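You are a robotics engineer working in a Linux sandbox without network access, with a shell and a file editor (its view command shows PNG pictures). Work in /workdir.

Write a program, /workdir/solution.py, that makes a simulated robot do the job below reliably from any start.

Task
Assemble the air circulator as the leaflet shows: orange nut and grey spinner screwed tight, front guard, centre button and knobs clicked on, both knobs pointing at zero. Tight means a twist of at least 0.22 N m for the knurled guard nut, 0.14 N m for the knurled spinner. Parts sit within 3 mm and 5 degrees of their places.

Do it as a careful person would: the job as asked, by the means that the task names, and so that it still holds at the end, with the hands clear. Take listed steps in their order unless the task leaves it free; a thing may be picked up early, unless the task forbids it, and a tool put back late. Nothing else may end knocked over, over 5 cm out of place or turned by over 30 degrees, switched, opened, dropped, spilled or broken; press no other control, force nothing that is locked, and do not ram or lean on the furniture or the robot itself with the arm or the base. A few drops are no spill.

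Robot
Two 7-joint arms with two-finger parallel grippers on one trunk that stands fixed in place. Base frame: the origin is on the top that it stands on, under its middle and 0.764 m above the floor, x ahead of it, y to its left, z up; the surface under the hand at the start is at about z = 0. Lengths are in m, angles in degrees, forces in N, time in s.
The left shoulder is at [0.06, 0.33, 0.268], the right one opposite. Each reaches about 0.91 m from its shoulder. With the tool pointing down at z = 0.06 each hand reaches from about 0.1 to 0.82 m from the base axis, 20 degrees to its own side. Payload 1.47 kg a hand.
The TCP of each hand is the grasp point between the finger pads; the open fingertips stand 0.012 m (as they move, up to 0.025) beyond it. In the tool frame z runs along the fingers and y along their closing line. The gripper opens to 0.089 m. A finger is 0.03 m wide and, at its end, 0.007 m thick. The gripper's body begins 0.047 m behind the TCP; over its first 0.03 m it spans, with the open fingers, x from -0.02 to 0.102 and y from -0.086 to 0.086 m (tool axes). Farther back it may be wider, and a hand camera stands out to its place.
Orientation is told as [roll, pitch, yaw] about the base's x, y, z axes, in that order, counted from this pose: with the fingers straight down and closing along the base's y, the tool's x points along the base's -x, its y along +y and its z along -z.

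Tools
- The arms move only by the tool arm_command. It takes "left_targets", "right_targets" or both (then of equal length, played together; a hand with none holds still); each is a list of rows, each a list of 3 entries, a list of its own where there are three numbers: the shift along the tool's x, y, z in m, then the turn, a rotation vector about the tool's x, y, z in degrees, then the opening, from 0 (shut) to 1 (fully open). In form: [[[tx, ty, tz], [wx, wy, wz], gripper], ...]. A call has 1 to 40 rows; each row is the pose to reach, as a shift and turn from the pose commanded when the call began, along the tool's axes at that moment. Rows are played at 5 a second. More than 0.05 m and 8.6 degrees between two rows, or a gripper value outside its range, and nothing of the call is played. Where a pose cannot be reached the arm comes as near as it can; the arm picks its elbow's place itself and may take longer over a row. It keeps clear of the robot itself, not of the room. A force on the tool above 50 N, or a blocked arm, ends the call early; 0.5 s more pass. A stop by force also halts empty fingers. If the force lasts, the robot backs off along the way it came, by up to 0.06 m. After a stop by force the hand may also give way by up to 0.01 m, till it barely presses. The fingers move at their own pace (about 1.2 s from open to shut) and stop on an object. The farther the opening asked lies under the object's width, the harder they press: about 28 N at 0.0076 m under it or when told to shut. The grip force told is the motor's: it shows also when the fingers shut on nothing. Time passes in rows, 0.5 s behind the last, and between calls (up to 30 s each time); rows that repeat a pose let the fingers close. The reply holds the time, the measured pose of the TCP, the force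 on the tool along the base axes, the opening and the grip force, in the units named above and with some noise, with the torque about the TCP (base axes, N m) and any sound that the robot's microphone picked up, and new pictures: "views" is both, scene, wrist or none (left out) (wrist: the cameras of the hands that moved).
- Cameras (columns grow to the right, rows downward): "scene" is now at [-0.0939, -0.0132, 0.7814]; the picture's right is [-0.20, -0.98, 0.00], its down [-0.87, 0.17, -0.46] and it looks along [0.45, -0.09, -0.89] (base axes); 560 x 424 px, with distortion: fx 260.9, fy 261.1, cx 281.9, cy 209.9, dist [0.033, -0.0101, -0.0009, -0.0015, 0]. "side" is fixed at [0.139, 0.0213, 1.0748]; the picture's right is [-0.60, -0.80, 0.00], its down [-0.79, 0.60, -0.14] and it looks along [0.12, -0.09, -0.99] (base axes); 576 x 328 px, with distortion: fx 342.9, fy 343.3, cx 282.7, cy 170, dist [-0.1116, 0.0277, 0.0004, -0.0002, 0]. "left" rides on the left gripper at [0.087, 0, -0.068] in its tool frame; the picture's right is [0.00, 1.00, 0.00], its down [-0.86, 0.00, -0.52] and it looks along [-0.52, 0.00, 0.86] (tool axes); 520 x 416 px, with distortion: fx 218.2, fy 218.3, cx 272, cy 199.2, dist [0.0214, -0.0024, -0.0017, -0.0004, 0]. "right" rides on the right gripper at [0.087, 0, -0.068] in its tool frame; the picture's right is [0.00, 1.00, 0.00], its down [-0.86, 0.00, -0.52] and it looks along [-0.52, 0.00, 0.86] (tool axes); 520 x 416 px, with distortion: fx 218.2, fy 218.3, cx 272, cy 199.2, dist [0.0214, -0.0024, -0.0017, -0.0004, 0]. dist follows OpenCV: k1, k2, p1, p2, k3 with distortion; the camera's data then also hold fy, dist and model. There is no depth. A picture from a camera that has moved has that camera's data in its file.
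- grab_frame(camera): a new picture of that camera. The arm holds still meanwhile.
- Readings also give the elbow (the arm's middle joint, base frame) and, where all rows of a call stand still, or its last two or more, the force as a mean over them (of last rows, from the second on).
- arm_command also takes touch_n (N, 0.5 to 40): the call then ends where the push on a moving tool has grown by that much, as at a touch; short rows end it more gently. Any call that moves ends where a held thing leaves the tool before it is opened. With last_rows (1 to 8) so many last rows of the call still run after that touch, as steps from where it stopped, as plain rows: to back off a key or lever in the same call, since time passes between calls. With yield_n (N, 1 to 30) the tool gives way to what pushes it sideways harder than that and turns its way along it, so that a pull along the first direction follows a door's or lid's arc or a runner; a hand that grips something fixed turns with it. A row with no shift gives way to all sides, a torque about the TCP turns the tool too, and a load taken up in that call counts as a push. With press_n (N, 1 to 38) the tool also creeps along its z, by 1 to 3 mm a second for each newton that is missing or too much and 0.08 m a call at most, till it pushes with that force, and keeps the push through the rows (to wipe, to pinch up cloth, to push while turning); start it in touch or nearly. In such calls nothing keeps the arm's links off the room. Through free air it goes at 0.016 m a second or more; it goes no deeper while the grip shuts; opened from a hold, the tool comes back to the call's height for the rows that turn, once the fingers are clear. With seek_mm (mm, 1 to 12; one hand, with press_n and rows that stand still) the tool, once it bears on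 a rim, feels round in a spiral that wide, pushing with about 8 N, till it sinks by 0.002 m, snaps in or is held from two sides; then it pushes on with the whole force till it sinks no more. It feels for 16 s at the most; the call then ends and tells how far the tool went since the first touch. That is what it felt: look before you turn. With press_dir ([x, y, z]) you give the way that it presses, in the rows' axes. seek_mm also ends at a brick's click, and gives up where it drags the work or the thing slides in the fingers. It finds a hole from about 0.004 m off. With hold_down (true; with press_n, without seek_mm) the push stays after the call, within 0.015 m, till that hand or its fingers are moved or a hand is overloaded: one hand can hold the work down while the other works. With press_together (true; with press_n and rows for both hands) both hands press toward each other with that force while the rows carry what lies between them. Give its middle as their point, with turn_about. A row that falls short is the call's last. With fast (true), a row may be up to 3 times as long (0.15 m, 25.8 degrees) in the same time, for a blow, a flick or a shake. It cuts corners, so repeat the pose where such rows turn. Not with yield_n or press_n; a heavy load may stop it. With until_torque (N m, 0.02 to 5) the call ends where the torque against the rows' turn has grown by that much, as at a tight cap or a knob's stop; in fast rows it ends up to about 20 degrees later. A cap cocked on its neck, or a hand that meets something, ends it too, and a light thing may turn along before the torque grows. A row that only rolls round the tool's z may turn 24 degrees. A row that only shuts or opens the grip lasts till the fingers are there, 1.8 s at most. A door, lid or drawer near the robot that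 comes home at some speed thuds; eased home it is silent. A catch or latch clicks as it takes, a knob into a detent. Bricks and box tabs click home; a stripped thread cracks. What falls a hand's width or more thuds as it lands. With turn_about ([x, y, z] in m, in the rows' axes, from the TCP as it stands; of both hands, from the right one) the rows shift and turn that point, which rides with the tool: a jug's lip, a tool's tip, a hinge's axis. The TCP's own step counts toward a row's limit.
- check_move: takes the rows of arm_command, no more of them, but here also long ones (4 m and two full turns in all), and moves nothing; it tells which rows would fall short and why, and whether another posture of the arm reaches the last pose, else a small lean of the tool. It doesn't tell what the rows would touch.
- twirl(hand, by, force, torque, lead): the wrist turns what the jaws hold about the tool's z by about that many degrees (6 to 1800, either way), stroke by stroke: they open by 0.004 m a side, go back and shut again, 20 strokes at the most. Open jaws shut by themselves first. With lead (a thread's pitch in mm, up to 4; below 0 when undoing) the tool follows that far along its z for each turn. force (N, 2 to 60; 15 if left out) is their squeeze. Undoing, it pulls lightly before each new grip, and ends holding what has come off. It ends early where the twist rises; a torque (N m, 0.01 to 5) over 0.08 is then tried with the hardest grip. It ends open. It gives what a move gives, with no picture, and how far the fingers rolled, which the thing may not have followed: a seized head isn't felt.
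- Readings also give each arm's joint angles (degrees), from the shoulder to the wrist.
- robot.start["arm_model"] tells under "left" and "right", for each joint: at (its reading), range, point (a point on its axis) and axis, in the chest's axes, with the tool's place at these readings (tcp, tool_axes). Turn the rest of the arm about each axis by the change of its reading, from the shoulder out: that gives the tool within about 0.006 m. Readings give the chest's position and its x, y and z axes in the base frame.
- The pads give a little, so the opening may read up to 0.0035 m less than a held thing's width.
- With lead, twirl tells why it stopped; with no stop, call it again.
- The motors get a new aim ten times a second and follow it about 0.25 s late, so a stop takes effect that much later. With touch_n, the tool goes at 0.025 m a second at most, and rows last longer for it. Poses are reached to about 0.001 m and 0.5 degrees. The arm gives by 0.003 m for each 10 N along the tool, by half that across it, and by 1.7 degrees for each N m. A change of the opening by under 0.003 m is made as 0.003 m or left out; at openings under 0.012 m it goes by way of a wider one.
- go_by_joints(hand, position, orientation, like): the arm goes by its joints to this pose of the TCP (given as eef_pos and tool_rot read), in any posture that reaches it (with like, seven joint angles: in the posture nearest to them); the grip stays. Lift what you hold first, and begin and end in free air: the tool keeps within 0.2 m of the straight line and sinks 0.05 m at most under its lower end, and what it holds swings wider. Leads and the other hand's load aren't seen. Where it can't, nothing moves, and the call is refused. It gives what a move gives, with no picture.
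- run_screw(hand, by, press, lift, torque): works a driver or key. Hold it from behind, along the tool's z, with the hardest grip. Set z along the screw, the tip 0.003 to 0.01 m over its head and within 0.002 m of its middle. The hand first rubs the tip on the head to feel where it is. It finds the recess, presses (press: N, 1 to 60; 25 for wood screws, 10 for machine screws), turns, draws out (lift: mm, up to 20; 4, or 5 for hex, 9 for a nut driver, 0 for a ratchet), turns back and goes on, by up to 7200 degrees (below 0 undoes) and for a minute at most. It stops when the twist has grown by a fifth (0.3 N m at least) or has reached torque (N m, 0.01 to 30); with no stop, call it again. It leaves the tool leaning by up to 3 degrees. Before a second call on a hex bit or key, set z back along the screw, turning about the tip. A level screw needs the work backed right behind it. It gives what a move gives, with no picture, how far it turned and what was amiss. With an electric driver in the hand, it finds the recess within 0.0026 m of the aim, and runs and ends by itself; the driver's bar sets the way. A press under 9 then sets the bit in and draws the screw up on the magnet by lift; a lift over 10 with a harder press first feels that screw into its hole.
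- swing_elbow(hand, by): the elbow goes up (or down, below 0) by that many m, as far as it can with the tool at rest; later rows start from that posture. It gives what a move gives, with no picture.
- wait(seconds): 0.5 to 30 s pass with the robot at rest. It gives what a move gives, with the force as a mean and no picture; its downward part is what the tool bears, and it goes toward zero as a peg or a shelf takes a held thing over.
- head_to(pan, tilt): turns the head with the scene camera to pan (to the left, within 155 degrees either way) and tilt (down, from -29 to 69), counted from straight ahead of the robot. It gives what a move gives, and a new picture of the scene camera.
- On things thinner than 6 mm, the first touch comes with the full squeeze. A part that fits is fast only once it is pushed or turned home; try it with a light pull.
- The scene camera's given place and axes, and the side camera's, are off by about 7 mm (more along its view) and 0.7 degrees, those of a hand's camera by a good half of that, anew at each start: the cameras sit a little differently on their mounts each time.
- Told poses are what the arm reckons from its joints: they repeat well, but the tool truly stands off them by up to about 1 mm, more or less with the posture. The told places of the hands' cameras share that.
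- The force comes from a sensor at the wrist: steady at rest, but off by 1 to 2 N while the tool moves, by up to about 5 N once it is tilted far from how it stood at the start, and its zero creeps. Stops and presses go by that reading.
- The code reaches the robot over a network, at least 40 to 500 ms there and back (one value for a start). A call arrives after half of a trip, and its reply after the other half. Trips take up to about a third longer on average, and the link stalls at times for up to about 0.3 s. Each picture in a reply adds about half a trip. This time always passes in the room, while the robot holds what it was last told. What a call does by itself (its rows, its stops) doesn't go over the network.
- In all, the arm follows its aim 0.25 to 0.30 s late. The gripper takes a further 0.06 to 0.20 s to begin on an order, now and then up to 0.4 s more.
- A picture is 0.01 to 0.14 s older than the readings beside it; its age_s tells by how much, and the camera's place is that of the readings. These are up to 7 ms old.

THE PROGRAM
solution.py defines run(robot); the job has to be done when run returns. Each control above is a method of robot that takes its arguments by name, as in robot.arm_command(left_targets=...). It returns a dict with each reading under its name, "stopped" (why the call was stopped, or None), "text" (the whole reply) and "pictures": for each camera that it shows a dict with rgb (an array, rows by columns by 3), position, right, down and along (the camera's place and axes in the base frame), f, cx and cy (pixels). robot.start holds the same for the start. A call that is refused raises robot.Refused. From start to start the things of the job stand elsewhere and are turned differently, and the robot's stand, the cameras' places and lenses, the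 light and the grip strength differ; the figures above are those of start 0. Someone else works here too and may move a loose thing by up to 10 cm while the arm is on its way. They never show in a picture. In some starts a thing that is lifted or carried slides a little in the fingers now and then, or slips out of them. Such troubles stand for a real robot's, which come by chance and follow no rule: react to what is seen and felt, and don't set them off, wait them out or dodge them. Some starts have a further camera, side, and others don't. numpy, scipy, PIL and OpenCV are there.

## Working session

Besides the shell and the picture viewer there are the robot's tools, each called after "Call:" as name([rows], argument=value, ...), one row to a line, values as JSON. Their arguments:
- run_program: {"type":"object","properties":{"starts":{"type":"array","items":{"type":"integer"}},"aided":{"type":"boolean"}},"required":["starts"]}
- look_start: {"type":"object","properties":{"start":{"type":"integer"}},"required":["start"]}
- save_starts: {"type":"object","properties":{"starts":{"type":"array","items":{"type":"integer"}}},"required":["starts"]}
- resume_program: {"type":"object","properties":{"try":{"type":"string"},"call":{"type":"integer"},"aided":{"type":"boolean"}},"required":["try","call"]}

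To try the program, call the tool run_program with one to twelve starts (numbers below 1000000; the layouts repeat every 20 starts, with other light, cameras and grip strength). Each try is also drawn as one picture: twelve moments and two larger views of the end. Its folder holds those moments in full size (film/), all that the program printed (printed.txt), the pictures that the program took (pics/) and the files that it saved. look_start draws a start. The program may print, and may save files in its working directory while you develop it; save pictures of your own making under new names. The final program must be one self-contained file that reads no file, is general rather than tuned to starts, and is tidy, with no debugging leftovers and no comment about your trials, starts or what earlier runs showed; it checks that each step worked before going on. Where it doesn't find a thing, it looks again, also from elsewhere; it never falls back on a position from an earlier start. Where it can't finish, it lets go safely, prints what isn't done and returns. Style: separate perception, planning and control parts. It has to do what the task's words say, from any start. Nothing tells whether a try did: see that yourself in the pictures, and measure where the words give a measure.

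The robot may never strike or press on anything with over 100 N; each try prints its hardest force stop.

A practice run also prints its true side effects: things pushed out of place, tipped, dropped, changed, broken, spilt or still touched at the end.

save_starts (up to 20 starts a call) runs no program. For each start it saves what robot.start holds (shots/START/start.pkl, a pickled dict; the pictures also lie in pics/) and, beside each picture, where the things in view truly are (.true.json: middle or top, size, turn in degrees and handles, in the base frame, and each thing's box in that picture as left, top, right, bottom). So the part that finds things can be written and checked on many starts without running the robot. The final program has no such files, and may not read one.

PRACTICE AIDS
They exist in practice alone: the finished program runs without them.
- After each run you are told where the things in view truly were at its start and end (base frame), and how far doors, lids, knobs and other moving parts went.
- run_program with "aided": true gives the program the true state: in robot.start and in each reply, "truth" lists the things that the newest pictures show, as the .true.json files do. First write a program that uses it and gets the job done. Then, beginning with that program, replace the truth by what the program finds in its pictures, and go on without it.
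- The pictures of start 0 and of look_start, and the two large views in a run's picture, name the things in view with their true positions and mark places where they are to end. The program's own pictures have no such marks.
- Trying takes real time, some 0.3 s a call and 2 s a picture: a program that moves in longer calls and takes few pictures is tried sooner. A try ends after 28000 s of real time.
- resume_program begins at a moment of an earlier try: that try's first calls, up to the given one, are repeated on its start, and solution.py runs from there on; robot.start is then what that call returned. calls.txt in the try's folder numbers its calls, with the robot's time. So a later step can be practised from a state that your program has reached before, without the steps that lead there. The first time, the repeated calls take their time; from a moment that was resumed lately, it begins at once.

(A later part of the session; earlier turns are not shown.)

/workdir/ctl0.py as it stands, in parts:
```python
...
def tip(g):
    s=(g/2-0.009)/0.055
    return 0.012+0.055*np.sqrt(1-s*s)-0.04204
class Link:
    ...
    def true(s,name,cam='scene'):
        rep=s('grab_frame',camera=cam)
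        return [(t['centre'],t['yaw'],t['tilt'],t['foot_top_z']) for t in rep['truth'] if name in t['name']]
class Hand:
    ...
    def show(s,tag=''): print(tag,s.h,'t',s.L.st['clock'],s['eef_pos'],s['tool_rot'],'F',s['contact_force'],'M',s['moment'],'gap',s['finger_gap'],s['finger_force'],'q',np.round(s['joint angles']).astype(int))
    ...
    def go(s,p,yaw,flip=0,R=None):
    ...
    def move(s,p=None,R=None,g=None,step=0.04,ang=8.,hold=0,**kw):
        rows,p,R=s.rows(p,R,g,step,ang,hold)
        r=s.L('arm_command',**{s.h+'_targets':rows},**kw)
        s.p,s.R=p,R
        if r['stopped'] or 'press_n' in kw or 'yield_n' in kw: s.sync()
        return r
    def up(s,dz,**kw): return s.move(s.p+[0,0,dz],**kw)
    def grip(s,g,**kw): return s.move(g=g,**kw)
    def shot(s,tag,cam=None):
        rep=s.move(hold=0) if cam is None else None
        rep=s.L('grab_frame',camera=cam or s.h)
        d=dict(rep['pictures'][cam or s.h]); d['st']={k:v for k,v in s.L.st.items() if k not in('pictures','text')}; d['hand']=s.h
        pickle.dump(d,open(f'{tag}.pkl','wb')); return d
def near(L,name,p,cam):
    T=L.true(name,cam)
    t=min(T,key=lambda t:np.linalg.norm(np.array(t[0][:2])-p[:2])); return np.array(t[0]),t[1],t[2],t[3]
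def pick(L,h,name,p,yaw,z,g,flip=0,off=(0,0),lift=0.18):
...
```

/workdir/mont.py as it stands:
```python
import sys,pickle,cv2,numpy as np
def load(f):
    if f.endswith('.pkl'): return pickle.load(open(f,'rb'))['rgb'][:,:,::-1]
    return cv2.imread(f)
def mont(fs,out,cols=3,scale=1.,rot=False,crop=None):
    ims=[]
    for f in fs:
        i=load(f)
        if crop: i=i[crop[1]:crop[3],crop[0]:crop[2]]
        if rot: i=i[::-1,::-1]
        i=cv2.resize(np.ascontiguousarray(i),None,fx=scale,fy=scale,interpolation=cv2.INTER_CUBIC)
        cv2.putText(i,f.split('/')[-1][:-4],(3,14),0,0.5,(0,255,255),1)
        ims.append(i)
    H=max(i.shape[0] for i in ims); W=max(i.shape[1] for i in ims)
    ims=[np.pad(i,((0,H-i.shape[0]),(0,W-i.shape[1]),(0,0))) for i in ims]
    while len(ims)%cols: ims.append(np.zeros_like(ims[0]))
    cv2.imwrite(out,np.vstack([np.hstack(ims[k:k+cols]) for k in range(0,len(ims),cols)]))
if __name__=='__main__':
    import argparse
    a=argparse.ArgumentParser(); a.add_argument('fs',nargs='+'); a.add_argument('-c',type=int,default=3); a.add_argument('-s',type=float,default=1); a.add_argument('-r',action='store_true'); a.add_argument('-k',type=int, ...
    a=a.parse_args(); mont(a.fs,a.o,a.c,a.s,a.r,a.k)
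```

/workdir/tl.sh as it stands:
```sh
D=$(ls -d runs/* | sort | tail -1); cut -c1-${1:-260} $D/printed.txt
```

Call:
resume_program(try="017_start5", call=232, aided=true)

```text
start 5: the program ran to its end; ended at 534 s after 78 calls; force stops 0; side effects: sf rotor is still touched; sf spinner is still touched; picture: runs/019_start5/film.png
truly, at the start (base frame, m): fan motor stand middle [0.322, 0.042, 0.082], turned -90.0 degrees; rear fan guard middle [0.412, 0.316, 0.032], turned -90.0 degrees; fan rotor middle [0.256, 0.204, 0.022], turned -90.0 degrees; knurled guard nut middle [0.354, -0.084, 0.015], turned -90.0 degrees; knurled spinner middle [0.259, -0.083, 0.019], turned -90.0 degrees; front fan guard middle [0.408, -0.229, 0.038], turned -90.0 degrees; centre button middle [0.254, -0.158, 0.017], turned -90.0 degrees; fan control knob middle [0.257, 0.332, 0.018], turned -90.0 degrees; fan control knob middle [0.253, -0.248, 0.018], turned -90.0 degrees; air circulator kit board middle [0.345, 0.041, 0.005], turned -90.0 degrees; air circulator leaflet middle [0.637, 0.103, 0.133], turned -91.0 degrees; rubber mallet middle [0.36, -0.45, 0.029], turned 6.0 degrees; tape measure middle [0.62, -0.175, 0.033], turned -60.0 degrees; spray bottle trigger middle [0.667, -0.516, 0.225], turned to -0.0 degrees (shut 0.0, open 20.0); right tool box catch middle [0.338, -0.627, 0.132], turned to 0.0 degrees (shut 0.0, open 100.0); sponge middle [0.68, -0.38, 0.016]
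truly, at the end (base frame, m): fan motor stand middle [0.323, 0.047, 0.082], turned -95.0 degrees; rear fan guard middle [0.361, 0.044, 0.122], turned -90.0 degrees; fan rotor middle [0.357, 0.043, 0.131], turned -140.0 degrees; knurled guard nut middle [0.361, 0.043, 0.108], turned 42.0 degrees; knurled spinner middle [0.361, 0.044, 0.154], turned -91.0 degrees; front fan guard middle [0.409, -0.228, 0.038], turned -90.0 degrees; centre button middle [0.254, -0.157, 0.017], turned -90.0 degrees; fan control knob middle [0.258, 0.333, 0.018], turned -90.0 degrees; fan control knob middle [0.252, 0.022, 0.047], turned -98.0 degrees; air circulator kit board middle [0.346, 0.042, 0.005], turned -90.0 degrees; air circulator leaflet middle [0.637, 0.103, 0.133], turned -91.0 degrees; tape measure middle [0.62, -0.175, 0.033], turned -60.0 degrees; white side panel middle [0.452, 0.757, 0.107], turned -77.0 degrees; blue cloth middle [0.5, 0.495, 0.012], its own corners [[0.455, 0.544, 0.003], [0.451, 0.534, 0.009], [0.435, 0.524, 0.009], [0.453, 0.542, 0.021]], 29% lying open
truly, parts that move: spray bottle trigger turns from 0 (shut) to 20 (open) degrees: -0 at the start, -0 to -0 on the way, -0 at the end; right tool box catch turns from 0 (shut) to 100 (open) degrees: 0 at the start, 0 to 0 on the way, 0 at the end
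2  52]
      [([0.361, 0.043, 0.154], -91.0, 0, [0.144, 0.164])] [([0.323, 0.046, 0.082], -95.0, 0, [0.009, 0.155])]
twist right t 518.9 [0.3651, 0.0416, 0.1683] [-1.0, 0.8, 176.4] F [-1.2, -8.7, 24.9] M [-0.56, 0.2, 0.39] gap 0.03 28.1 q [ 30   5  21 121  -3  52  56]
      [([0.361, 0.043, 0.154], -91.0, 0, [0.144, 0.164])] [([0.323, 0.046, 0.082], -95.0, 0, [0.009, 0.155])]
twist right t 520.7 [0.3653, 0.0413, 0.1683] [-1.0, 0.6, 172.1] F [-0.4, -9.1, 25.1] M [-0.65, 0.18, 0.31] gap 0.0297 27.8 q [ 30   5  21 121  -2  52  60]
      [([0.361, 0.043, 0.154], -91.0, 0, [0.144, 0.164])] [([0.323, 0.046, 0.082], -95.0, 0, [0.009, 0.155])]
twist right t 522.7 [0.3655, 0.0411, 0.1683] [-0.9, 0.5, 168.2] F [0.0, -9.4, 25.2] M [-0.62, 0.22, 0.29] gap 0.0297 28.3 q [ 30   6  21 121  -2  53  64]
      [([0.361, 0.043, 0.154], -91.0, 0, [0.144, 0.164])] [([0.323, 0.046, 0.082], -95.0, 0, [0.009, 0.155])]
twist right t 524.5 [0.3652, 0.0406, 0.1686] [-0.9, 0.5, 163.8] F [-0.4, -9.2, 24.5] M [-0.62, 0.2, 0.28] gap 0.0291 28.2 q [ 30   6  20 121  -3  53  69]
      [([0.361, 0.043, 0.154], -91.0, 0, [0.144, 0.164])] [([0.323, 0.046, 0.082], -95.0, 0, [0.009, 0.155])]
twist right t 526.4 [0.3651, 0.0404, 0.1686] [-0.8, 0.3, 160.2] F [-0.4, -9.0, 24.6] M [-0.64, 0.19, 0.36] gap 0.0297 28.0 q [ 31   6  20 121  -2  53  72]
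      [([0.361, 0.043, 0.154], -91.0, 0, [0.144, 0.164])] [([0.323, 0.046, 0.082], -95.0, 0, [0.009, 0.155])]
twist right t 528.2 [0.365, 0.0403, 0.1686] [-0.7, 0.4, 156.3] F [-1.3, -11.5, 24.4] M [-0.61, 0.28, 0.51] gap 0.0297 28.5 q [ 31   6  20 121  -3  53  76]
      [([0.361, 0.043, 0.154], -91.0, 0, [0.144, 0.164])] [([0.323, 0.047, 0.082], -95.0, 0, [0.009, 0.155])]
twist right t 530.0 [0.3648, 0.0401, 0.1686] [-0.7, 0.5, 152.2] F [-1.3, -11.2, 24.4] M [-0.63, 0.27, 0.45] gap 0.0297 28.0 q [ 31   6  20 121  -3  53  80]
      [([0.361, 0.043, 0.154], -91.0, 0, [0.144, 0.164])] [([0.323, 0.047, 0.082], -95.0, 0, [0.009, 0.155])]
twist right t 531.9 [0.3651, 0.0398, 0.1684] [-0.9, 0.2, 148.5] F [-2.0, -11.5, 24.3] M [-0.57, 0.08, 0.45] gap 0.0291 27.6 q [ 31   5  20 121  -2  53  84]
      [([0.361, 0.043, 0.154], -91.0, 0, [0.144, 0.164])] [([0.323, 0.047, 0.082], -95.0, 0, [0.009, 0.155])]
twist right t 533.7 [0.3649, 0.0396, 0.1684] [-1.0, 0.2, 144.6] F [-2.1, -12.2, 25.1] M [-0.55, 0.22, 0.53] gap 0.0297 28.1 q [ 32   5  19 122  -2  52  88]
      [([0.361, 0.043, 0.154], -91.0, 0, [0.144, 0.164])] [([0.323, 0.047, 0.082], -95.0, 0, [0.009, 0.155])]
```

```bash
cd /workdir; sh tl.sh 150
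```

```text
grip right t 419.0 [0.3601, 0.0409, 0.1769] [-0.4, 0.1, 140.0] F [-0.2, 0.0, -0.6] M [-0.02, -0.03, 0.0] gap 0.0297 27.9 q [ 35   4  17 121  -2  54  9
twist right t 420.6 [0.3601, 0.0409, 0.1768] [-0.5, -0.1, 132.0] F [-0.3, -0.1, -0.7] M [0.02, -0.03, -0.03] gap 0.0297 27.4 q [ 35   4  16 121  -2  5
      [([0.36, 0.042, 0.157], -99.0, 0, [0.147, 0.167])] [([0.322, 0.045, 0.082], -95.0, 0, [0.009, 0.155])]
twist right t 422.4 [0.3601, 0.0409, 0.1768] [-0.5, -0.1, 124.0] F [-0.2, -0.6, -0.3] M [0.09, -0.03, -0.01] gap 0.0297 27.9 q [ 35   4  16 121  -2  5
      [([0.36, 0.042, 0.157], -107.0, 0, [0.147, 0.167])] [([0.322, 0.045, 0.082], -95.0, 0, [0.009, 0.155])]
press right t 425.0 [0.3603, 0.0411, 0.1767] [-0.5, -0.1, 124.0] F [-6.7, -8.4, 18.3] M [-0.13, 0.19, -0.03] gap 0.0297 28.4 q [ 35   4  16 121  -2  5
twist right t 426.6 [0.3603, 0.0413, 0.1767] [-0.5, -0.1, 116.0] F [-7.2, -8.5, 20.2] M [-0.22, 0.21, -0.03] gap 0.0297 27.9 q [ 36   4  16 121  -2  5
      [([0.361, 0.042, 0.157], -115.0, 0, [0.147, 0.167])] [([0.322, 0.045, 0.082], -95.0, 0, [0.009, 0.155])]
twist right t 428.4 [0.3604, 0.0414, 0.1765] [-0.5, -0.1, 107.9] F [-5.6, -8.2, 19.4] M [-0.18, 0.03, 0.04] gap 0.0297 27.4 q [ 36   5  15 121  -2  54
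      [([0.361, 0.042, 0.157], -123.0, 0, [0.147, 0.167])] [([0.322, 0.045, 0.082], -95.0, 0, [0.009, 0.155])]
press right t 431.1 [0.3603, 0.0414, 0.1766] [-0.5, -0.2, 107.9] F [2.2, 0.0, 1.4] M [0.05, -0.19, 0.03] gap 0.0297 27.5 q [ 36   4  15 121  -2  54 12
   ! twirl ['fingers rolled: 647.0', 'strokes: 6', 'stopped: the twist at the wrist rose to the torque asked for']
twirl right t 493.4 [0.3605, 0.0407, 0.175] [-0.6, 1.1, -140.0] F [-0.1, -0.2, -0.7] M [0.04, -0.02, 0.01] gap 0.0448 0.0 q [ 28   4  24 122  -2  53  
grip right t 494.8 [0.3605, 0.0407, 0.175] [-0.6, 1.1, -140.0] F [-0.2, -0.2, -0.4] M [0.04, -0.03, 0.01] gap 0.0297 28.0 q [ 28   4  24 122  -2  53  
twist right t 496.4 [0.3605, 0.0407, 0.175] [-0.6, 1.1, -143.0] F [-0.2, -0.5, -0.4] M [0.07, -0.05, 0.14] gap 0.0297 28.1 q [ 28   4  24 122  -2  53 
      [([0.361, 0.042, 0.154], -76.0, 0, [0.144, 0.164])] [([0.322, 0.045, 0.082], -95.0, 0, [0.009, 0.155])]
twist right t 498.2 [0.3605, 0.0407, 0.175] [-0.6, 1.1, -145.8] F [-0.3, -0.1, 0.0] M [0.01, -0.06, 0.15] gap 0.0297 28.1 q [ 28   4  23 122  -2  53  
      [([0.361, 0.042, 0.154], -78.0, 0, [0.144, 0.164])] [([0.322, 0.045, 0.082], -95.0, 0, [0.009, 0.155])]
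twist right t 500.0 [0.3605, 0.0407, 0.175] [-0.6, 1.1, -148.6] F [-0.2, -0.3, -0.6] M [0.03, -0.06, 0.21] gap 0.0297 27.7 q [ 28   4  23 122  -2  53 
      [([0.361, 0.042, 0.154], -81.0, 0, [0.144, 0.164])] [([0.322, 0.045, 0.082], -95.0, 0, [0.009, 0.155])]
twist right t 501.8 [0.3604, 0.0407, 0.175] [-0.6, 1.1, -151.8] F [-0.3, -0.1, -0.3] M [0.0, -0.06, 0.22] gap 0.0297 28.1 q [ 28   4  23 122  -2  53  
      [([0.361, 0.042, 0.154], -84.0, 0, [0.144, 0.164])] [([0.322, 0.045, 0.082], -95.0, 0, [0.009, 0.155])]
press right t 504.5 [0.3606, 0.0415, 0.1749] [-0.3, 1.3, -152.0] F [-9.9, -11.4, 25.8] M [-0.26, 0.05, 0.07] gap 0.0297 28.2 q [ 28   4  23 122  -2  5
twist right t 506.1 [0.3618, 0.0423, 0.172] [-0.6, 1.2, -156.1] F [-5.3, -8.4, 21.1] M [-0.2, 0.03, 0.05] gap 0.0297 28.5 q [ 28   5  23 122  -2  53  
      [([0.361, 0.042, 0.154], -85.0, 0, [0.144, 0.164])] [([0.323, 0.046, 0.082], -95.0, 0, [0.009, 0.155])]
twist right t 507.9 [0.3628, 0.0424, 0.1688] [-0.7, 1.4, -160.1] F [-4.1, -7.9, 24.6] M [-0.27, 0.06, 0.12] gap 0.0297 28.0 q [ 29   5  23 122  -3  52
      [([0.361, 0.042, 0.154], -86.0, 0, [0.144, 0.164])] [([0.323, 0.046, 0.082], -95.0, 0, [0.009, 0.155])]
twist right t 509.7 [0.3629, 0.0424, 0.1687] [-0.6, 1.5, -163.8] F [-3.2, -7.6, 23.3] M [-0.28, 0.1, 0.25] gap 0.0297 27.8 q [ 29   5  22 122  -3  52 
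      [([0.361, 0.042, 0.154], -89.0, 0, [0.144, 0.164])] [([0.323, 0.046, 0.082], -95.0, 0, [0.009, 0.155])]
twist right t 511.6 [0.3635, 0.0423, 0.1685] [-0.6, 1.2, -167.3] F [-3.5, -9.2, 24.4] M [-0.41, 0.04, 0.56] gap 0.0291 28.3 q [ 29   5  22 122  -3  52
      [([0.361, 0.042, 0.154], -91.0, 0, [0.144, 0.164])] [([0.323, 0.046, 0.082], -95.0, 0, [0.009, 0.155])]
twist right t 513.4 [0.364, 0.0422, 0.1685] [-0.6, 1.1, -171.3] F [-1.2, -7.0, 23.0] M [-0.68, 0.06, 0.6] gap 0.0297 27.6 q [ 29   5  22 122  -3  52  
      [([0.361, 0.043, 0.154], -91.0, 0, [0.144, 0.164])] [([0.323, 0.046, 0.082], -95.0, 0, [0.009, 0.155])]
twist right t 515.2 [0.3645, 0.0421, 0.1686] [-0.7, 1.1, -175.6] F [-1.7, -8.3, 25.1] M [-0.57, 0.12, 0.47] gap 0.03 27.8 q [ 30   5  22 122  -3  52  
      [([0.361, 0.043, 0.154], -91.0, 0, [0.144, 0.164])] [([0.323, 0.046, 0.082], -95.0, 0, [0.009, 0.155])]
twist right t 517.0 [0.3649, 0.0419, 0.1686] [-0.9, 0.9, -179.4] F [-1.4, -8.3, 25.3] M [-0.66, 0.14, 0.48] gap 0.03 27.9 q [ 30   5  22 122  -3  52  
      [([0.361, 0.043, 0.154], -91.0, 0, [0.144, 0.164])] [([0.323, 0.046, 0.082], -95.0, 0, [0.009, 0.155])]
twist right t 518.9 [0.3651, 0.0416, 0.1683] [-1.0, 0.8, 176.4] F [-1.2, -8.7, 24.9] M [-0.56, 0.2, 0.39] gap 0.03 28.1 q [ 30   5  21 121  -3  52  56
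      [([0.361, 0.043, 0.154], -91.0, 0, [0.144, 0.164])] [([0.323, 0.046, 0.082], -95.0, 0, [0.009, 0.155])]
twist right t 520.7 [0.3653, 0.0413, 0.1683] [-1.0, 0.6, 172.1] F [-0.4, -9.1, 25.1] M [-0.65, 0.18, 0.31] gap 0.0297 27.8 q [ 30   5  21 121  -2  52 
      [([0.361, 0.043, 0.154], -91.0, 0, [0.144, 0.164])] [([0.323, 0.046, 0.082], -95.0, 0, [0.009, 0.155])]
twist right t 522.7 [0.3655, 0.0411, 0.1683] [-0.9, 0.5, 168.2] F [0.0, -9.4, 25.2] M [-0.62, 0.22, 0.29] gap 0.0297 28.3 q [ 30   6  21 121  -2  53  
      [([0.361, 0.043, 0.154], -91.0, 0, [0.144, 0.164])] [([0.323, 0.046, 0.082], -95.0, 0, [0.009, 0.155])]
twist right t 524.5 [0.3652, 0.0406, 0.1686] [-0.9, 0.5, 163.8] F [-0.4, -9.2, 24.5] M [-0.62, 0.2, 0.28] gap 0.0291 28.2 q [ 30   6  20 121  -3  53  
      [([0.361, 0.043, 0.154], -91.0, 0, [0.144, 0.164])] [([0.323, 0.046, 0.082], -95.0, 0, [0.009, 0.155])]
twist right t 526.4 [0.3651, 0.0404, 0.1686] [-0.8, 0.3, 160.2] F [-0.4, -9.0, 24.6] M [-0.64, 0.19, 0.36] gap 0.0297 28.0 q [ 31   6  20 121  -2  53 
      [([0.361, 0.043, 0.154], -91.0, 0, [0.144, 0.164])] [([0.323, 0.046, 0.082], -95.0, 0, [0.009, 0.155])]
twist right t 528.2 [0.365, 0.0403, 0.1686] [-0.7, 0.4, 156.3] F [-1.3, -11.5, 24.4] M [-0.61, 0.28, 0.51] gap 0.0297 28.5 q [ 31   6  20 121  -3  53 
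      [([0.361, 0.043, 0.154], -91.0, 0, [0.144, 0.164])] [([0.323, 0.047, 0.082], -95.0, 0, [0.009, 0.155])]
twist right t 530.0 [0.3648, 0.0401, 0.1686] [-0.7, 0.5, 152.2] F [-1.3, -11.2, 24.4] M [-0.63, 0.27, 0.45] gap 0.0297 28.0 q [ 31   6  20 121  -3  53
      [([0.361, 0.043, 0.154], -91.0, 0, [0.144, 0.164])] [([0.323, 0.047, 0.082], -95.0, 0, [0.009, 0.155])]
twist right t 531.9 [0.3651, 0.0398, 0.1684] [-0.9, 0.2, 148.5] F [-2.0, -11.5, 24.3] M [-0.57, 0.08, 0.45] gap 0.0291 27.6 q [ 31   5  20 121  -2  53
      [([0.361, 0.043, 0.154], -91.0, 0, [0.144, 0.164])] [([0.323, 0.047, 0.082], -95.0, 0, [0.009, 0.155])]
twist right t 533.7 [0.3649, 0.0396, 0.1684] [-1.0, 0.2, 144.6] F [-2.1, -12.2, 25.1] M [-0.55, 0.22, 0.53] gap 0.0297 28.1 q [ 32   5  19 122  -2  52
      [([0.361, 0.043, 0.154], -91.0, 0, [0.144, 0.164])] [([0.323, 0.047, 0.082], -95.0, 0, [0.009, 0.155])]
```

```bash
cd /workdir; ls runs/004_start12/*.pkl | tr '\n' ' '; python3 mont.py runs/004_start12/fg_*.pkl runs/004_start12/bu_*.pkl -c 3 -s 1.25
```

```text
runs/004_start12/bu_0.pkl runs/004_start12/bu_1.pkl runs/004_start12/fg_0.pkl runs/004_start12/fg_1.pkl runs/004_start12/kn_0.pkl runs/004_start12/kn_1.pkl runs/004_start12/nu_0.pkl runs/004_start12/pin_0.pkl runs/004_start12/pin_1.pkl runs/004_start12/pin_2.pkl runs/004_start12/rg_0.pkl runs/004_start12/rg_1.pkl runs/004_start12/rg_2.pkl runs/004_start12/ro_0.pkl runs/004_start12/ro_1.pkl runs/004_start12/ro_2.pkl runs/004_start12/st_0.pkl runs/004_start12/st_1.pkl runs/004_start12/st_1b.pkl runs/004_start12/st_2.pkl runs/004_start12/st_3.pkl runs/004_start12/st_3b.pkl runs/004_start12/st_4.pkl runs/004_start12/st_5.pkl runs/004_start12/st_5b.pkl 
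```

View /workdir/v/m.png

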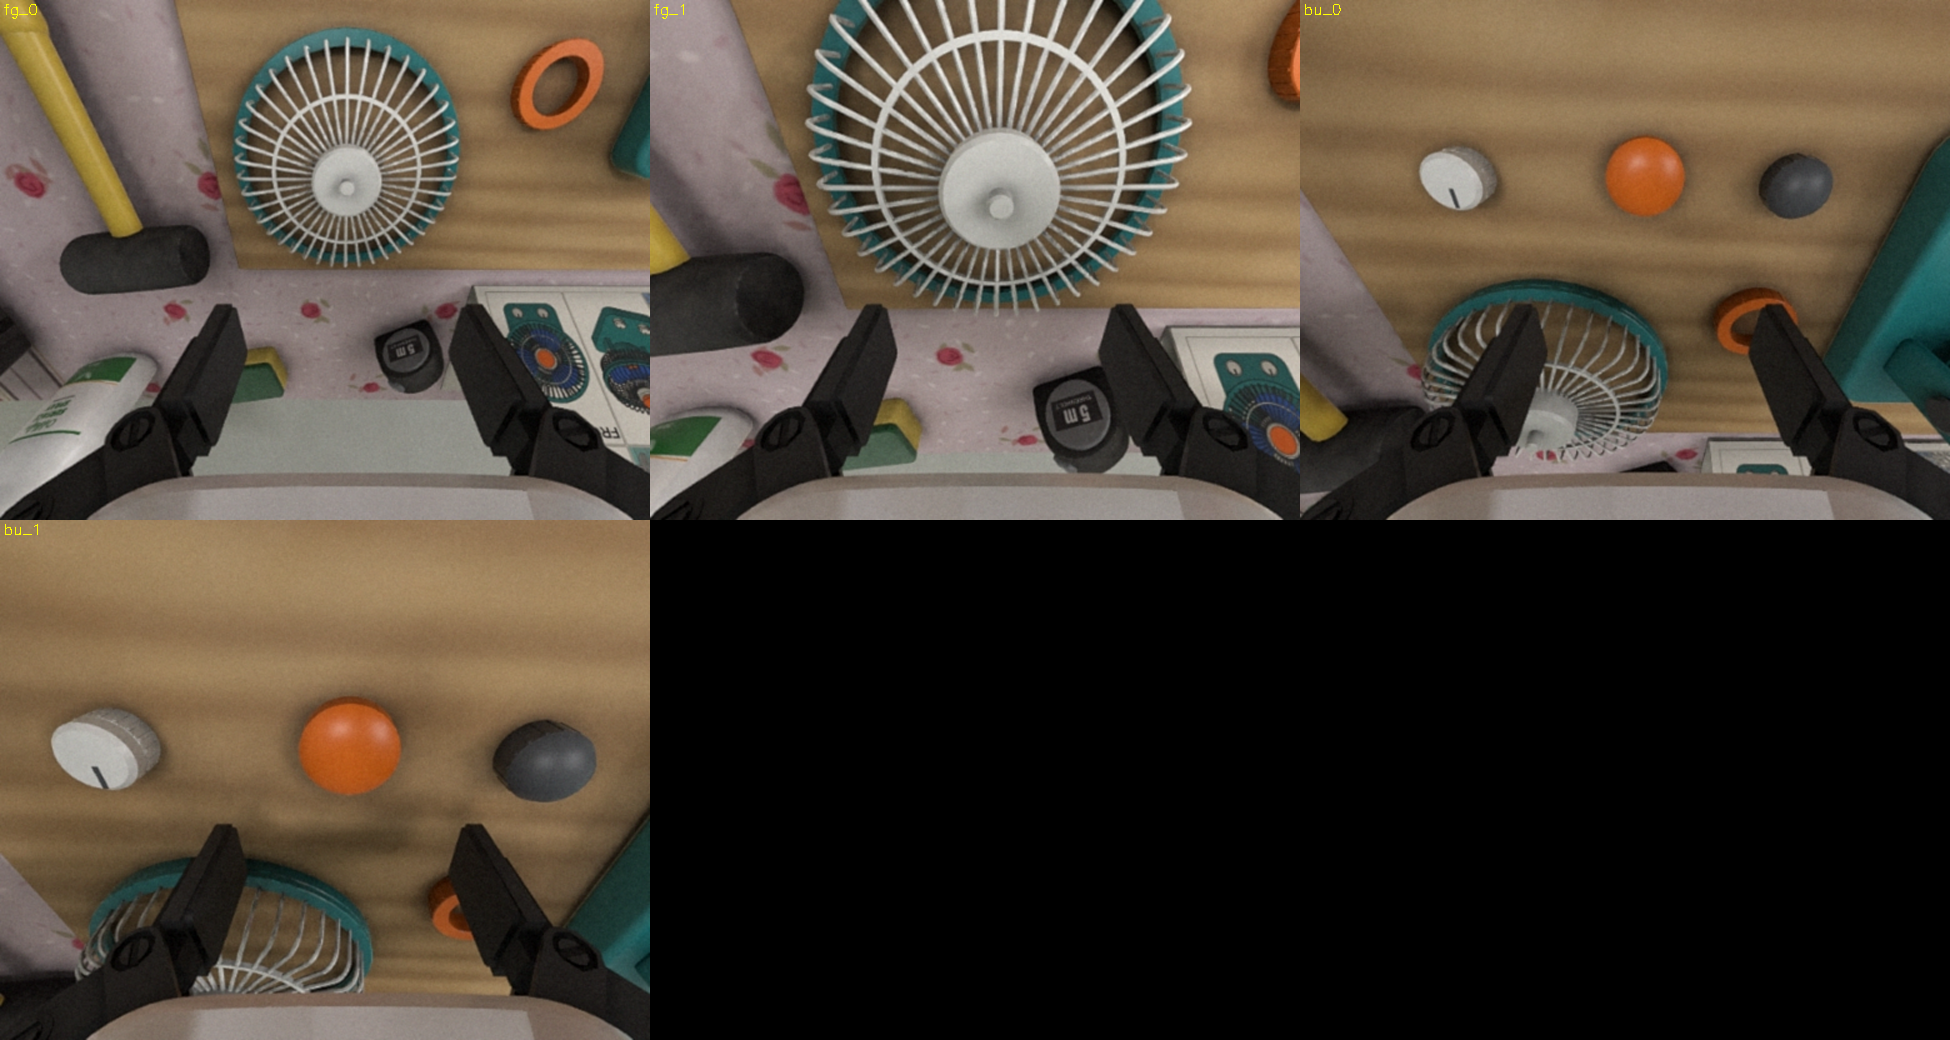

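```bash
cd /workdir; cat > solution.py <<'EOF'
import sys,os
sys.path.insert(0,'/workdir')
from ctl0 import *
def run(robot):
    L=Link(robot); l=Hand(L,'left'); r=Hand(L,'right')
    S=np.array([0.3606,0.0414])
    r.up(0.05)
    r.go([0.408,-0.229,0.24],-160)
    for zz in (0.16,0.11,0.10):
        c=near(L,'front',np.array([0.408,-0.229]),'right')[0][:2]
        r.move([*c,zz],g=0.06,hold=1); r.shot(f'f{zz}')
    r.up(-0.05,touch_n=2,step=0.002); r.show('touch'); print('tip z',r.p[2]-tip(0.06)); r.shot('f_touch')
    zt=r.p[2]-tip(0.06)
    r.move([*c,zt+0.0015+tip(0.044)]); r.grip(0); r.show('grip'); r.shot('f_grip')
    r.up(0.17); r.show('up'); r.shot('f_held'); t=near(L,'front',c,'right'); print(t)
    if r['finger_gap']<0.02: return
    off=r.p[:2]-t[0][:2]; print(off)
    r.move([*S,r.p[2]]); r.shot('f_over')
    r.move([*S,0.22],hold=1); r.shot('f_over2'); print(near(L,'front',S,'right'))
    r.up(-0.04,touch_n=3,step=0.003); r.show('touch'); r.shot('f_touch2'); print(near(L,'front',S,'right'))
    r.move(hold=8,press_n=8,yield_n=1); r.show('yield');  print(near(L,'front',S,'right'),L.true('stand','right'))
EOF
```

```text
(no output)
```

Call:
resume_program(try="018_start5", call=250, aided=true)

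```text
start 5: the program ran to its end; ended at 528 s after 39 calls; force stops 0; side effects: sf front is still touched; picture: runs/020_start5/film.png
truly, at the start (base frame, m): fan motor stand middle [0.322, 0.042, 0.082], turned -90.0 degrees; rear fan guard middle [0.412, 0.316, 0.032], turned -90.0 degrees; fan rotor middle [0.256, 0.204, 0.022], turned -90.0 degrees; knurled guard nut middle [0.354, -0.084, 0.015], turned -90.0 degrees; knurled spinner middle [0.259, -0.083, 0.019], turned -90.0 degrees; front fan guard middle [0.408, -0.229, 0.038], turned -90.0 degrees; centre button middle [0.254, -0.158, 0.017], turned -90.0 degrees; fan control knob middle [0.257, 0.332, 0.018], turned -90.0 degrees; fan control knob middle [0.253, -0.248, 0.018], turned -90.0 degrees; air circulator kit board middle [0.345, 0.041, 0.005], turned -90.0 degrees; air circulator leaflet middle [0.637, 0.103, 0.133], turned -91.0 degrees; rubber mallet middle [0.36, -0.45, 0.029], turned 6.0 degrees; tape measure middle [0.62, -0.175, 0.033], turned -60.0 degrees; spray bottle trigger middle [0.667, -0.516, 0.225], turned to -0.0 degrees (shut 0.0, open 20.0); right tool box catch middle [0.338, -0.627, 0.132], turned to 0.0 degrees (shut 0.0, open 100.0); sponge middle [0.68, -0.38, 0.016]
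truly, at the end (base frame, m): fan motor stand middle [0.322, 0.045, 0.082], turned -95.0 degrees; rear fan guard middle [0.36, 0.042, 0.122], turned -90.0 degrees; fan rotor middle [0.358, 0.038, 0.131], turned -92.0 degrees; knurled guard nut middle [0.361, 0.041, 0.108], turned 42.0 degrees; knurled spinner middle [0.361, 0.041, 0.154], turned -90.0 degrees; front fan guard middle [0.36, 0.042, 0.168], turned -90.0 degrees; centre button middle [0.254, -0.158, 0.017], turned -90.0 degrees; fan control knob middle [0.257, 0.332, 0.018], turned -90.0 degrees; fan control knob middle [0.251, 0.02, 0.047], turned -98.0 degrees; air circulator kit board middle [0.345, 0.042, 0.005], turned -90.0 degrees; air circulator leaflet middle [0.637, 0.103, 0.133], turned -91.0 degrees; tape measure middle [0.62, -0.175, 0.033], turned -60.0 degrees; white side panel middle [0.452, 0.757, 0.107], turned -77.0 degrees; blue cloth middle [0.5, 0.495, 0.012], its own corners [[0.455, 0.544, 0.003], [0.451, 0.534, 0.009], [0.435, 0.524, 0.009], [0.453, 0.542, 0.021]], 29% lying open
truly, parts that move: spray bottle trigger turns from 0 (shut) to 20 (open) degrees: -0 at the start, -0 to -0 on the way, -0 at the end; right tool box catch turns from 0 (shut) to 100 (open) degrees: 0 at the start, 0 to 0 on the way, 0 at the end
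   ! arm_command ["stopped in row 19 (right hand): the force on the tool changed by as much as was asked; cp now lies on the row's line, as far along as the tool got"]
touch right t 507.8 [0.4084, -0.2289, 0.0656] [0.0, 0.1, -160.0] F [-0.2, 0.2, 0.0] M [-0.04, -0.01, 0.02] gap 0.0599 0.3 q [ 16  -2   1 151   0  32  -4]
tip z 0.044806939891444665
grip right t 511.5 [0.4077, -0.2291, 0.0696] [0.1, 0.1, -160.0] F [-0.3, 0.1, -0.4] M [0.0, -0.07, 0.0] gap 0.0479 27.7 q [ 16  -3   1 151   0  32  -4]
up right t 514.0 [0.4077, -0.2295, 0.2393] [0.0, 0.0, -160.0] F [-0.2, 0.2, -1.3] M [-0.03, -0.04, 0.01] gap 0.0479 27.6 q [ 15 -21   1 136   0  65  -4]
(array([ 0.408, -0.229,  0.208]), -90.0, 0, [0.179, 0.237])
[0. 0.]
(array([0.361, 0.041, 0.188]), -90.0, 0, [0.159, 0.217])
   ! arm_command ["stopped in row 9 (right hand): the force on the tool changed by as much as was asked; cp now lies on the row's line, as far along as the tool got"]
touch right t 524.0 [0.3605, 0.0419, 0.2004] [0.2, 0.1, -160.0] F [-0.9, 0.0, -0.6] M [-0.04, -0.06, 0.03] gap 0.0479 27.5 q [ 28   4  24 118  -2  59  32]
(array([0.361, 0.042, 0.169]), -90.0, 0, [0.139, 0.199])
yield right t 527.4 [0.3601, 0.0415, 0.1999] [0.1, 0.5, -160.0] F [0.0, 0.9, 7.5] M [-0.1, 0.0, 0.01] gap 0.0479 27.2 q [ 28   3  24 118  -2  58  32]
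(array([0.36 , 0.042, 0.168]), -90.0, 0, [0.139, 0.197]) [([0.322, 0.045, 0.082], -95.0, 0, [0.009, 0.155])]
```

```bash
cd /workdir; R=$(ls -d runs/* | tail -1); python3 mont.py $R/f0.1.pkl $R/f_touch.pkl $R/f_held.pkl $R/f_over.pkl $R/f_over2.pkl $R/f_touch2.pkl -c 3 -s 1.2; tail -1 $R/calls.txt
```

```text
289 527.6 s grab_frame
```

View /workdir/v/m.png

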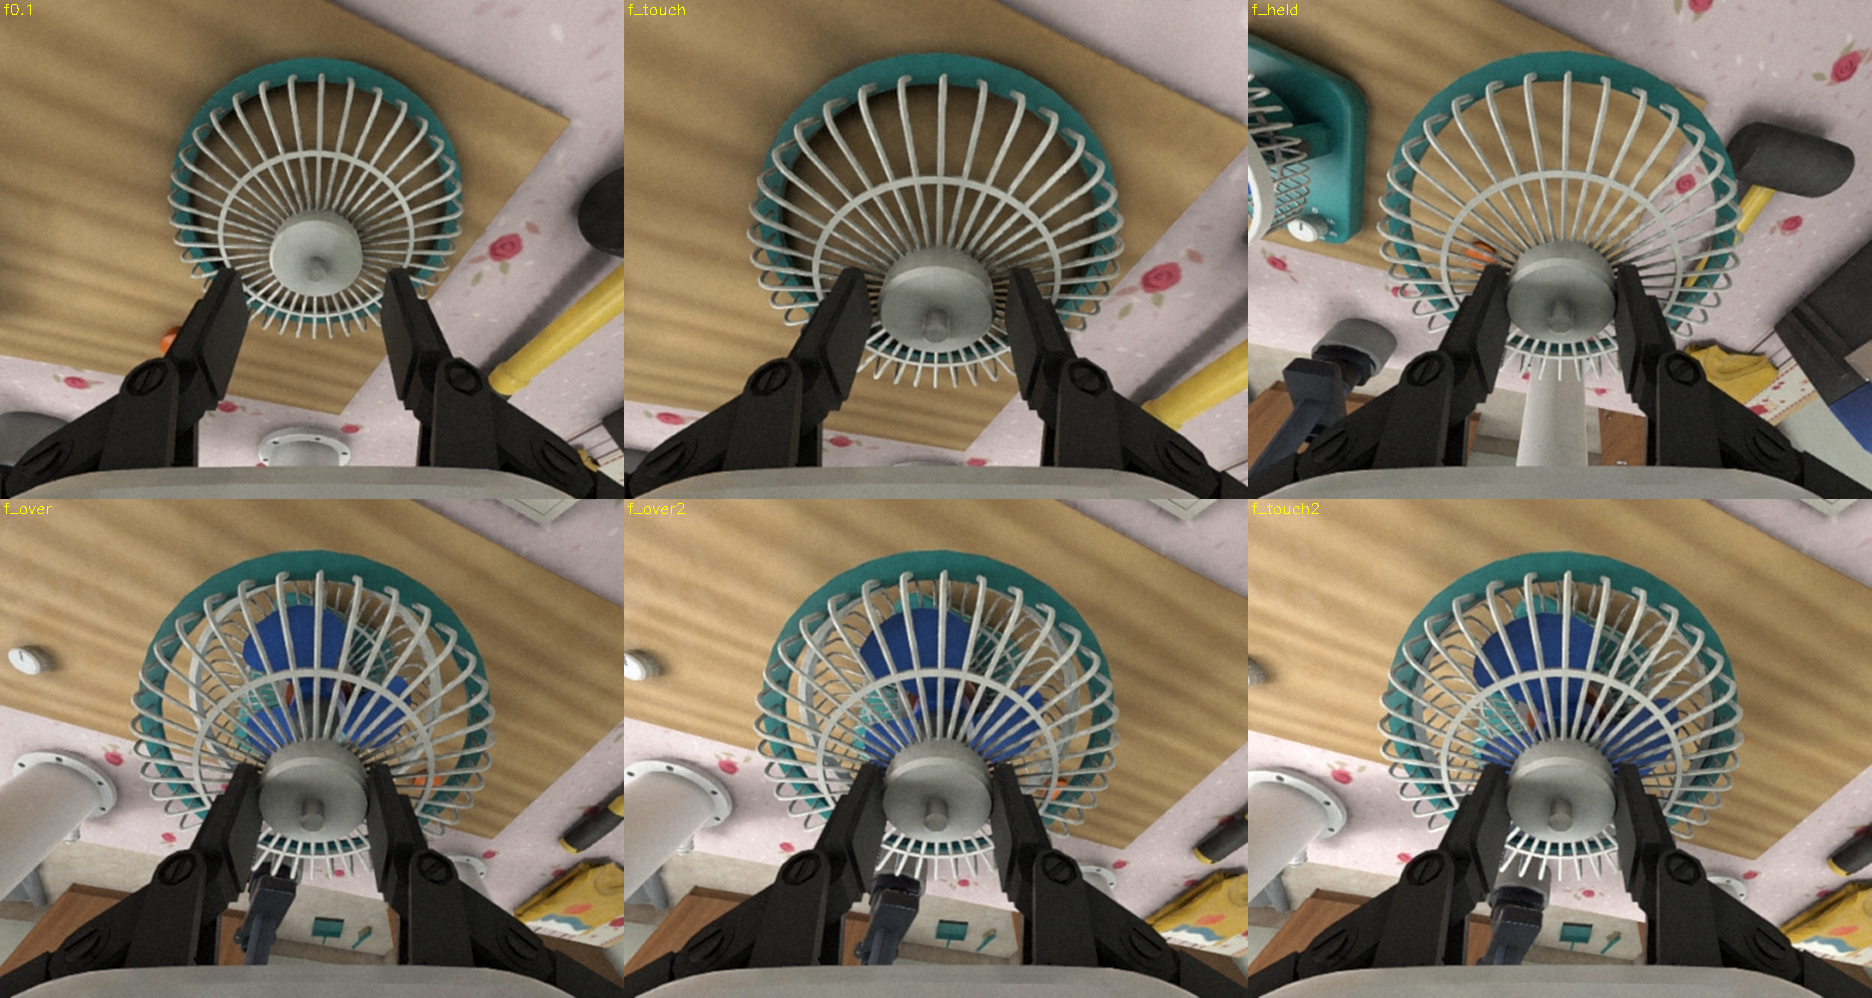

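```bash
cd /workdir; ls runs | tail -3; cat > solution.py <<'EOF'
import sys,os
sys.path.insert(0,'/workdir')
from ctl0 import *
def run(robot):
    L=Link(robot); l=Hand(L,'left'); r=Hand(L,'right')
    S=np.array([0.3606,0.0414])
    for f in (12,16,20,25,30,35):
        rep=r.move(hold=8,press_n=f,yield_n=1); r.show('yield');  print(near(L,'front',S,'right'),L.true('stand','right'))
        if 'heard' in rep['text']: break
    r.move(hold=6,press_n=1,yield_n=1); r.show('ease')
    r.up(0.003,touch_n=3,step=0.001); r.show('pull'); print(near(L,'front',S,'right'),L.true('stand','right'))
    r.grip(0.065); r.up(0.05); r.shot('f_done'); print(near(L,'front',S,'right'),L.true('stand','right'))
    pick(L,r,'button',[0.254,-0.158],150,0.0355,0.058,0,lift=0.22); r.shot('b_held')
    if r['finger_gap']<0.02: return
    r.move([*S,r.p[2]]); r.shot('b_over')
    r.move([*S,0.235],hold=1); print(near(L,'button',S,'right'))
    r.up(-0.04,touch_n=3,step=0.003); r.show('touch'); r.shot('b_touch'); print(near(L,'button',S,'right'))
    for f in (8,12,16,20,25,30):
        rep=r.move(hold=8,press_n=f,yield_n=1); r.show('yield');  print(near(L,'button',S,'right'),L.true('stand','right'))
        if 'heard' in rep['text']: break
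    r.move(hold=6,press_n=1,yield_n=1); r.show('ease')
    r.grip(0.058); r.up(0.05); r.shot('b_done'); print(near(L,'button',S,'right'))
EOF
```

```text
018_start5
019_start5
020_start5
```

Call:
resume_program(try="020_start5", call=289, aided=true)

```text
start 5: the program ran to its end; ended at 589 s after 72 calls; force stops 0; side effects: none; picture: runs/021_start5/film.png
truly, at the start (base frame, m): fan motor stand middle [0.322, 0.042, 0.082], turned -90.0 degrees; rear fan guard middle [0.412, 0.316, 0.032], turned -90.0 degrees; fan rotor middle [0.256, 0.204, 0.022], turned -90.0 degrees; knurled guard nut middle [0.354, -0.084, 0.015], turned -90.0 degrees; knurled spinner middle [0.259, -0.083, 0.019], turned -90.0 degrees; front fan guard middle [0.408, -0.229, 0.038], turned -90.0 degrees; centre button middle [0.254, -0.158, 0.017], turned -90.0 degrees; fan control knob middle [0.257, 0.332, 0.018], turned -90.0 degrees; fan control knob middle [0.253, -0.248, 0.018], turned -90.0 degrees; air circulator kit board middle [0.345, 0.041, 0.005], turned -90.0 degrees; air circulator leaflet middle [0.637, 0.103, 0.133], turned -91.0 degrees; rubber mallet middle [0.36, -0.45, 0.029], turned 6.0 degrees; tape measure middle [0.62, -0.175, 0.033], turned -60.0 degrees; spray bottle trigger middle [0.667, -0.516, 0.225], turned to -0.0 degrees (shut 0.0, open 20.0); right tool box catch middle [0.338, -0.627, 0.132], turned to 0.0 degrees (shut 0.0, open 100.0); sponge middle [0.68, -0.38, 0.016]
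truly, at the end (base frame, m): fan motor stand middle [0.322, 0.044, 0.082], turned -95.0 degrees; rear fan guard middle [0.359, 0.041, 0.122], turned -90.0 degrees; fan rotor middle [0.357, 0.036, 0.131], turned -92.0 degrees; knurled guard nut middle [0.36, 0.04, 0.108], turned 42.0 degrees; knurled spinner middle [0.36, 0.04, 0.154], turned -90.0 degrees; front fan guard middle [0.359, 0.041, 0.167], turned -91.0 degrees; centre button middle [0.359, 0.041, 0.196], turned -91.0 degrees; fan control knob middle [0.257, 0.332, 0.018], turned -90.0 degrees; fan control knob middle [0.25, 0.019, 0.047], turned -98.0 degrees; air circulator kit board middle [0.344, 0.041, 0.005], turned -90.0 degrees; air circulator leaflet middle [0.637, 0.103, 0.133], turned -91.0 degrees; white side panel middle [0.452, 0.757, 0.107], turned -77.0 degrees; tape measure middle [0.62, -0.175, 0.033], turned -60.0 degrees; blue cloth middle [0.5, 0.495, 0.012], its own corners [[0.455, 0.544, 0.003], [0.451, 0.534, 0.009], [0.435, 0.524, 0.009], [0.453, 0.542, 0.021]], 29% lying open
truly, parts that move: spray bottle trigger turns from 0 (shut) to 20 (open) degrees: -0 at the start, -0 to -0 on the way, -0 at the end; right tool box catch turns from 0 (shut) to 100 (open) degrees: 0 at the start, 0 to 0 on the way, 0 at the end
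 [0.04, -0.04, 0.01] gap 0.0375 27.3 q [ 38 -15   5 172   3  24  69]
up right t 558.4 [0.2527, -0.1582, 0.2555] [-0.1, 0.0, 149.9] F [-0.2, 0.4, -1.0] M [-0.05, -0.04, 0.0] gap 0.0375 27.4 q [ 39 -45   2 149   1  75  70]
(array([ 0.253, -0.157,  0.237]), -90.0, 0, [0.229, 0.244])
(array([0.361, 0.042, 0.216]), -90.0, 0, [0.208, 0.223])
   ! arm_command ["stopped in row 7 (right hand): the force on the tool changed by as much as was asked; cp now lies on the row's line, as far along as the tool got"]
touch right t 566.7 [0.3606, 0.0415, 0.2218] [-0.1, 0.0, 150.0] F [-0.8, -0.2, -0.3] M [-0.06, -0.04, 0.01] gap 0.0375 26.9 q [ 40   2  12 116   0  62  81]
(array([0.361, 0.043, 0.203]), -90.0, 0, [0.196, 0.211])
yield right t 570.2 [0.3594, 0.04, 0.2165] [0.3, -0.3, 150.0] F [1.1, 2.0, 0.0] M [0.15, -0.09, 0.01] gap 0.0375 26.9 q [ 39   2  12 116   0  62  81]
(array([0.359, 0.041, 0.197]), -90.0, 1, [0.189, 0.205]) [([0.322, 0.044, 0.082], -95.0, 0, [0.009, 0.155])]
yield right t 572.9 [0.3597, 0.0403, 0.2145] [-0.3, -0.1, 150.0] F [-1.2, -0.8, 12.7] M [0.01, -0.05, 0.01] gap 0.0375 27.3 q [ 39   2  12 117   0  61  81]
(array([0.36 , 0.041, 0.196]), -90.0, 0, [0.188, 0.204]) [([0.322, 0.044, 0.082], -95.0, 0, [0.009, 0.155])]
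yield right t 575.5 [0.3596, 0.0402, 0.2145] [-0.5, -0.1, 150.0] F [-0.6, 0.2, 16.3] M [0.0, -0.06, 0.01] gap 0.0375 27.4 q [ 39   2  12 117   0  60  81]
(array([0.36 , 0.041, 0.196]), -90.0, 0, [0.188, 0.203]) [([0.322, 0.044, 0.082], -95.0, 0, [0.009, 0.155])]
yield right t 578.1 [0.3595, 0.0403, 0.2142] [-0.6, -0.1, 150.0] F [0.1, -0.3, 19.3] M [0.01, -0.03, 0.01] gap 0.0375 26.9 q [ 39   2  12 118   0  60  81]
(array([0.36 , 0.041, 0.196]), -90.0, 0, [0.188, 0.203]) [([0.322, 0.044, 0.082], -95.0, 0, [0.009, 0.155])]
yield right t 580.7 [0.3595, 0.0404, 0.2113] [-0.8, 0.0, 150.0] F [0.6, 0.5, 23.4] M [-0.03, -0.01, 0.02] gap 0.0375 26.8 q [ 39   2  12 118   0  60  81]
(array([0.36 , 0.041, 0.196]), -91.0, 0, [0.188, 0.204]) [([0.322, 0.044, 0.082], -95.0, 0, [0.009, 0.155])]
yield right t 583.4 [0.3596, 0.0406, 0.211] [0.0, 0.0, 150.0] F [0.1, 0.1, 29.9] M [-0.13, -0.01, 0.03] gap 0.0375 27.1 q [ 39   2  12 117  -1  61  82]
(array([0.36 , 0.041, 0.196]), -91.0, 0, [0.188, 0.203]) [([0.322, 0.044, 0.082], -95.0, 0, [0.009, 0.155])]
ease right t 585.6 [0.359, 0.04, 0.2113] [-0.2, -0.2, 149.9] F [0.8, 2.3, 1.8] M [-0.03, -0.08, 0.02] gap 0.0375 26.8 q [ 39   2  12 118   0  60  81]
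(array([0.359, 0.041, 0.196]), -91.0, 0, [0.189, 0.204])
```

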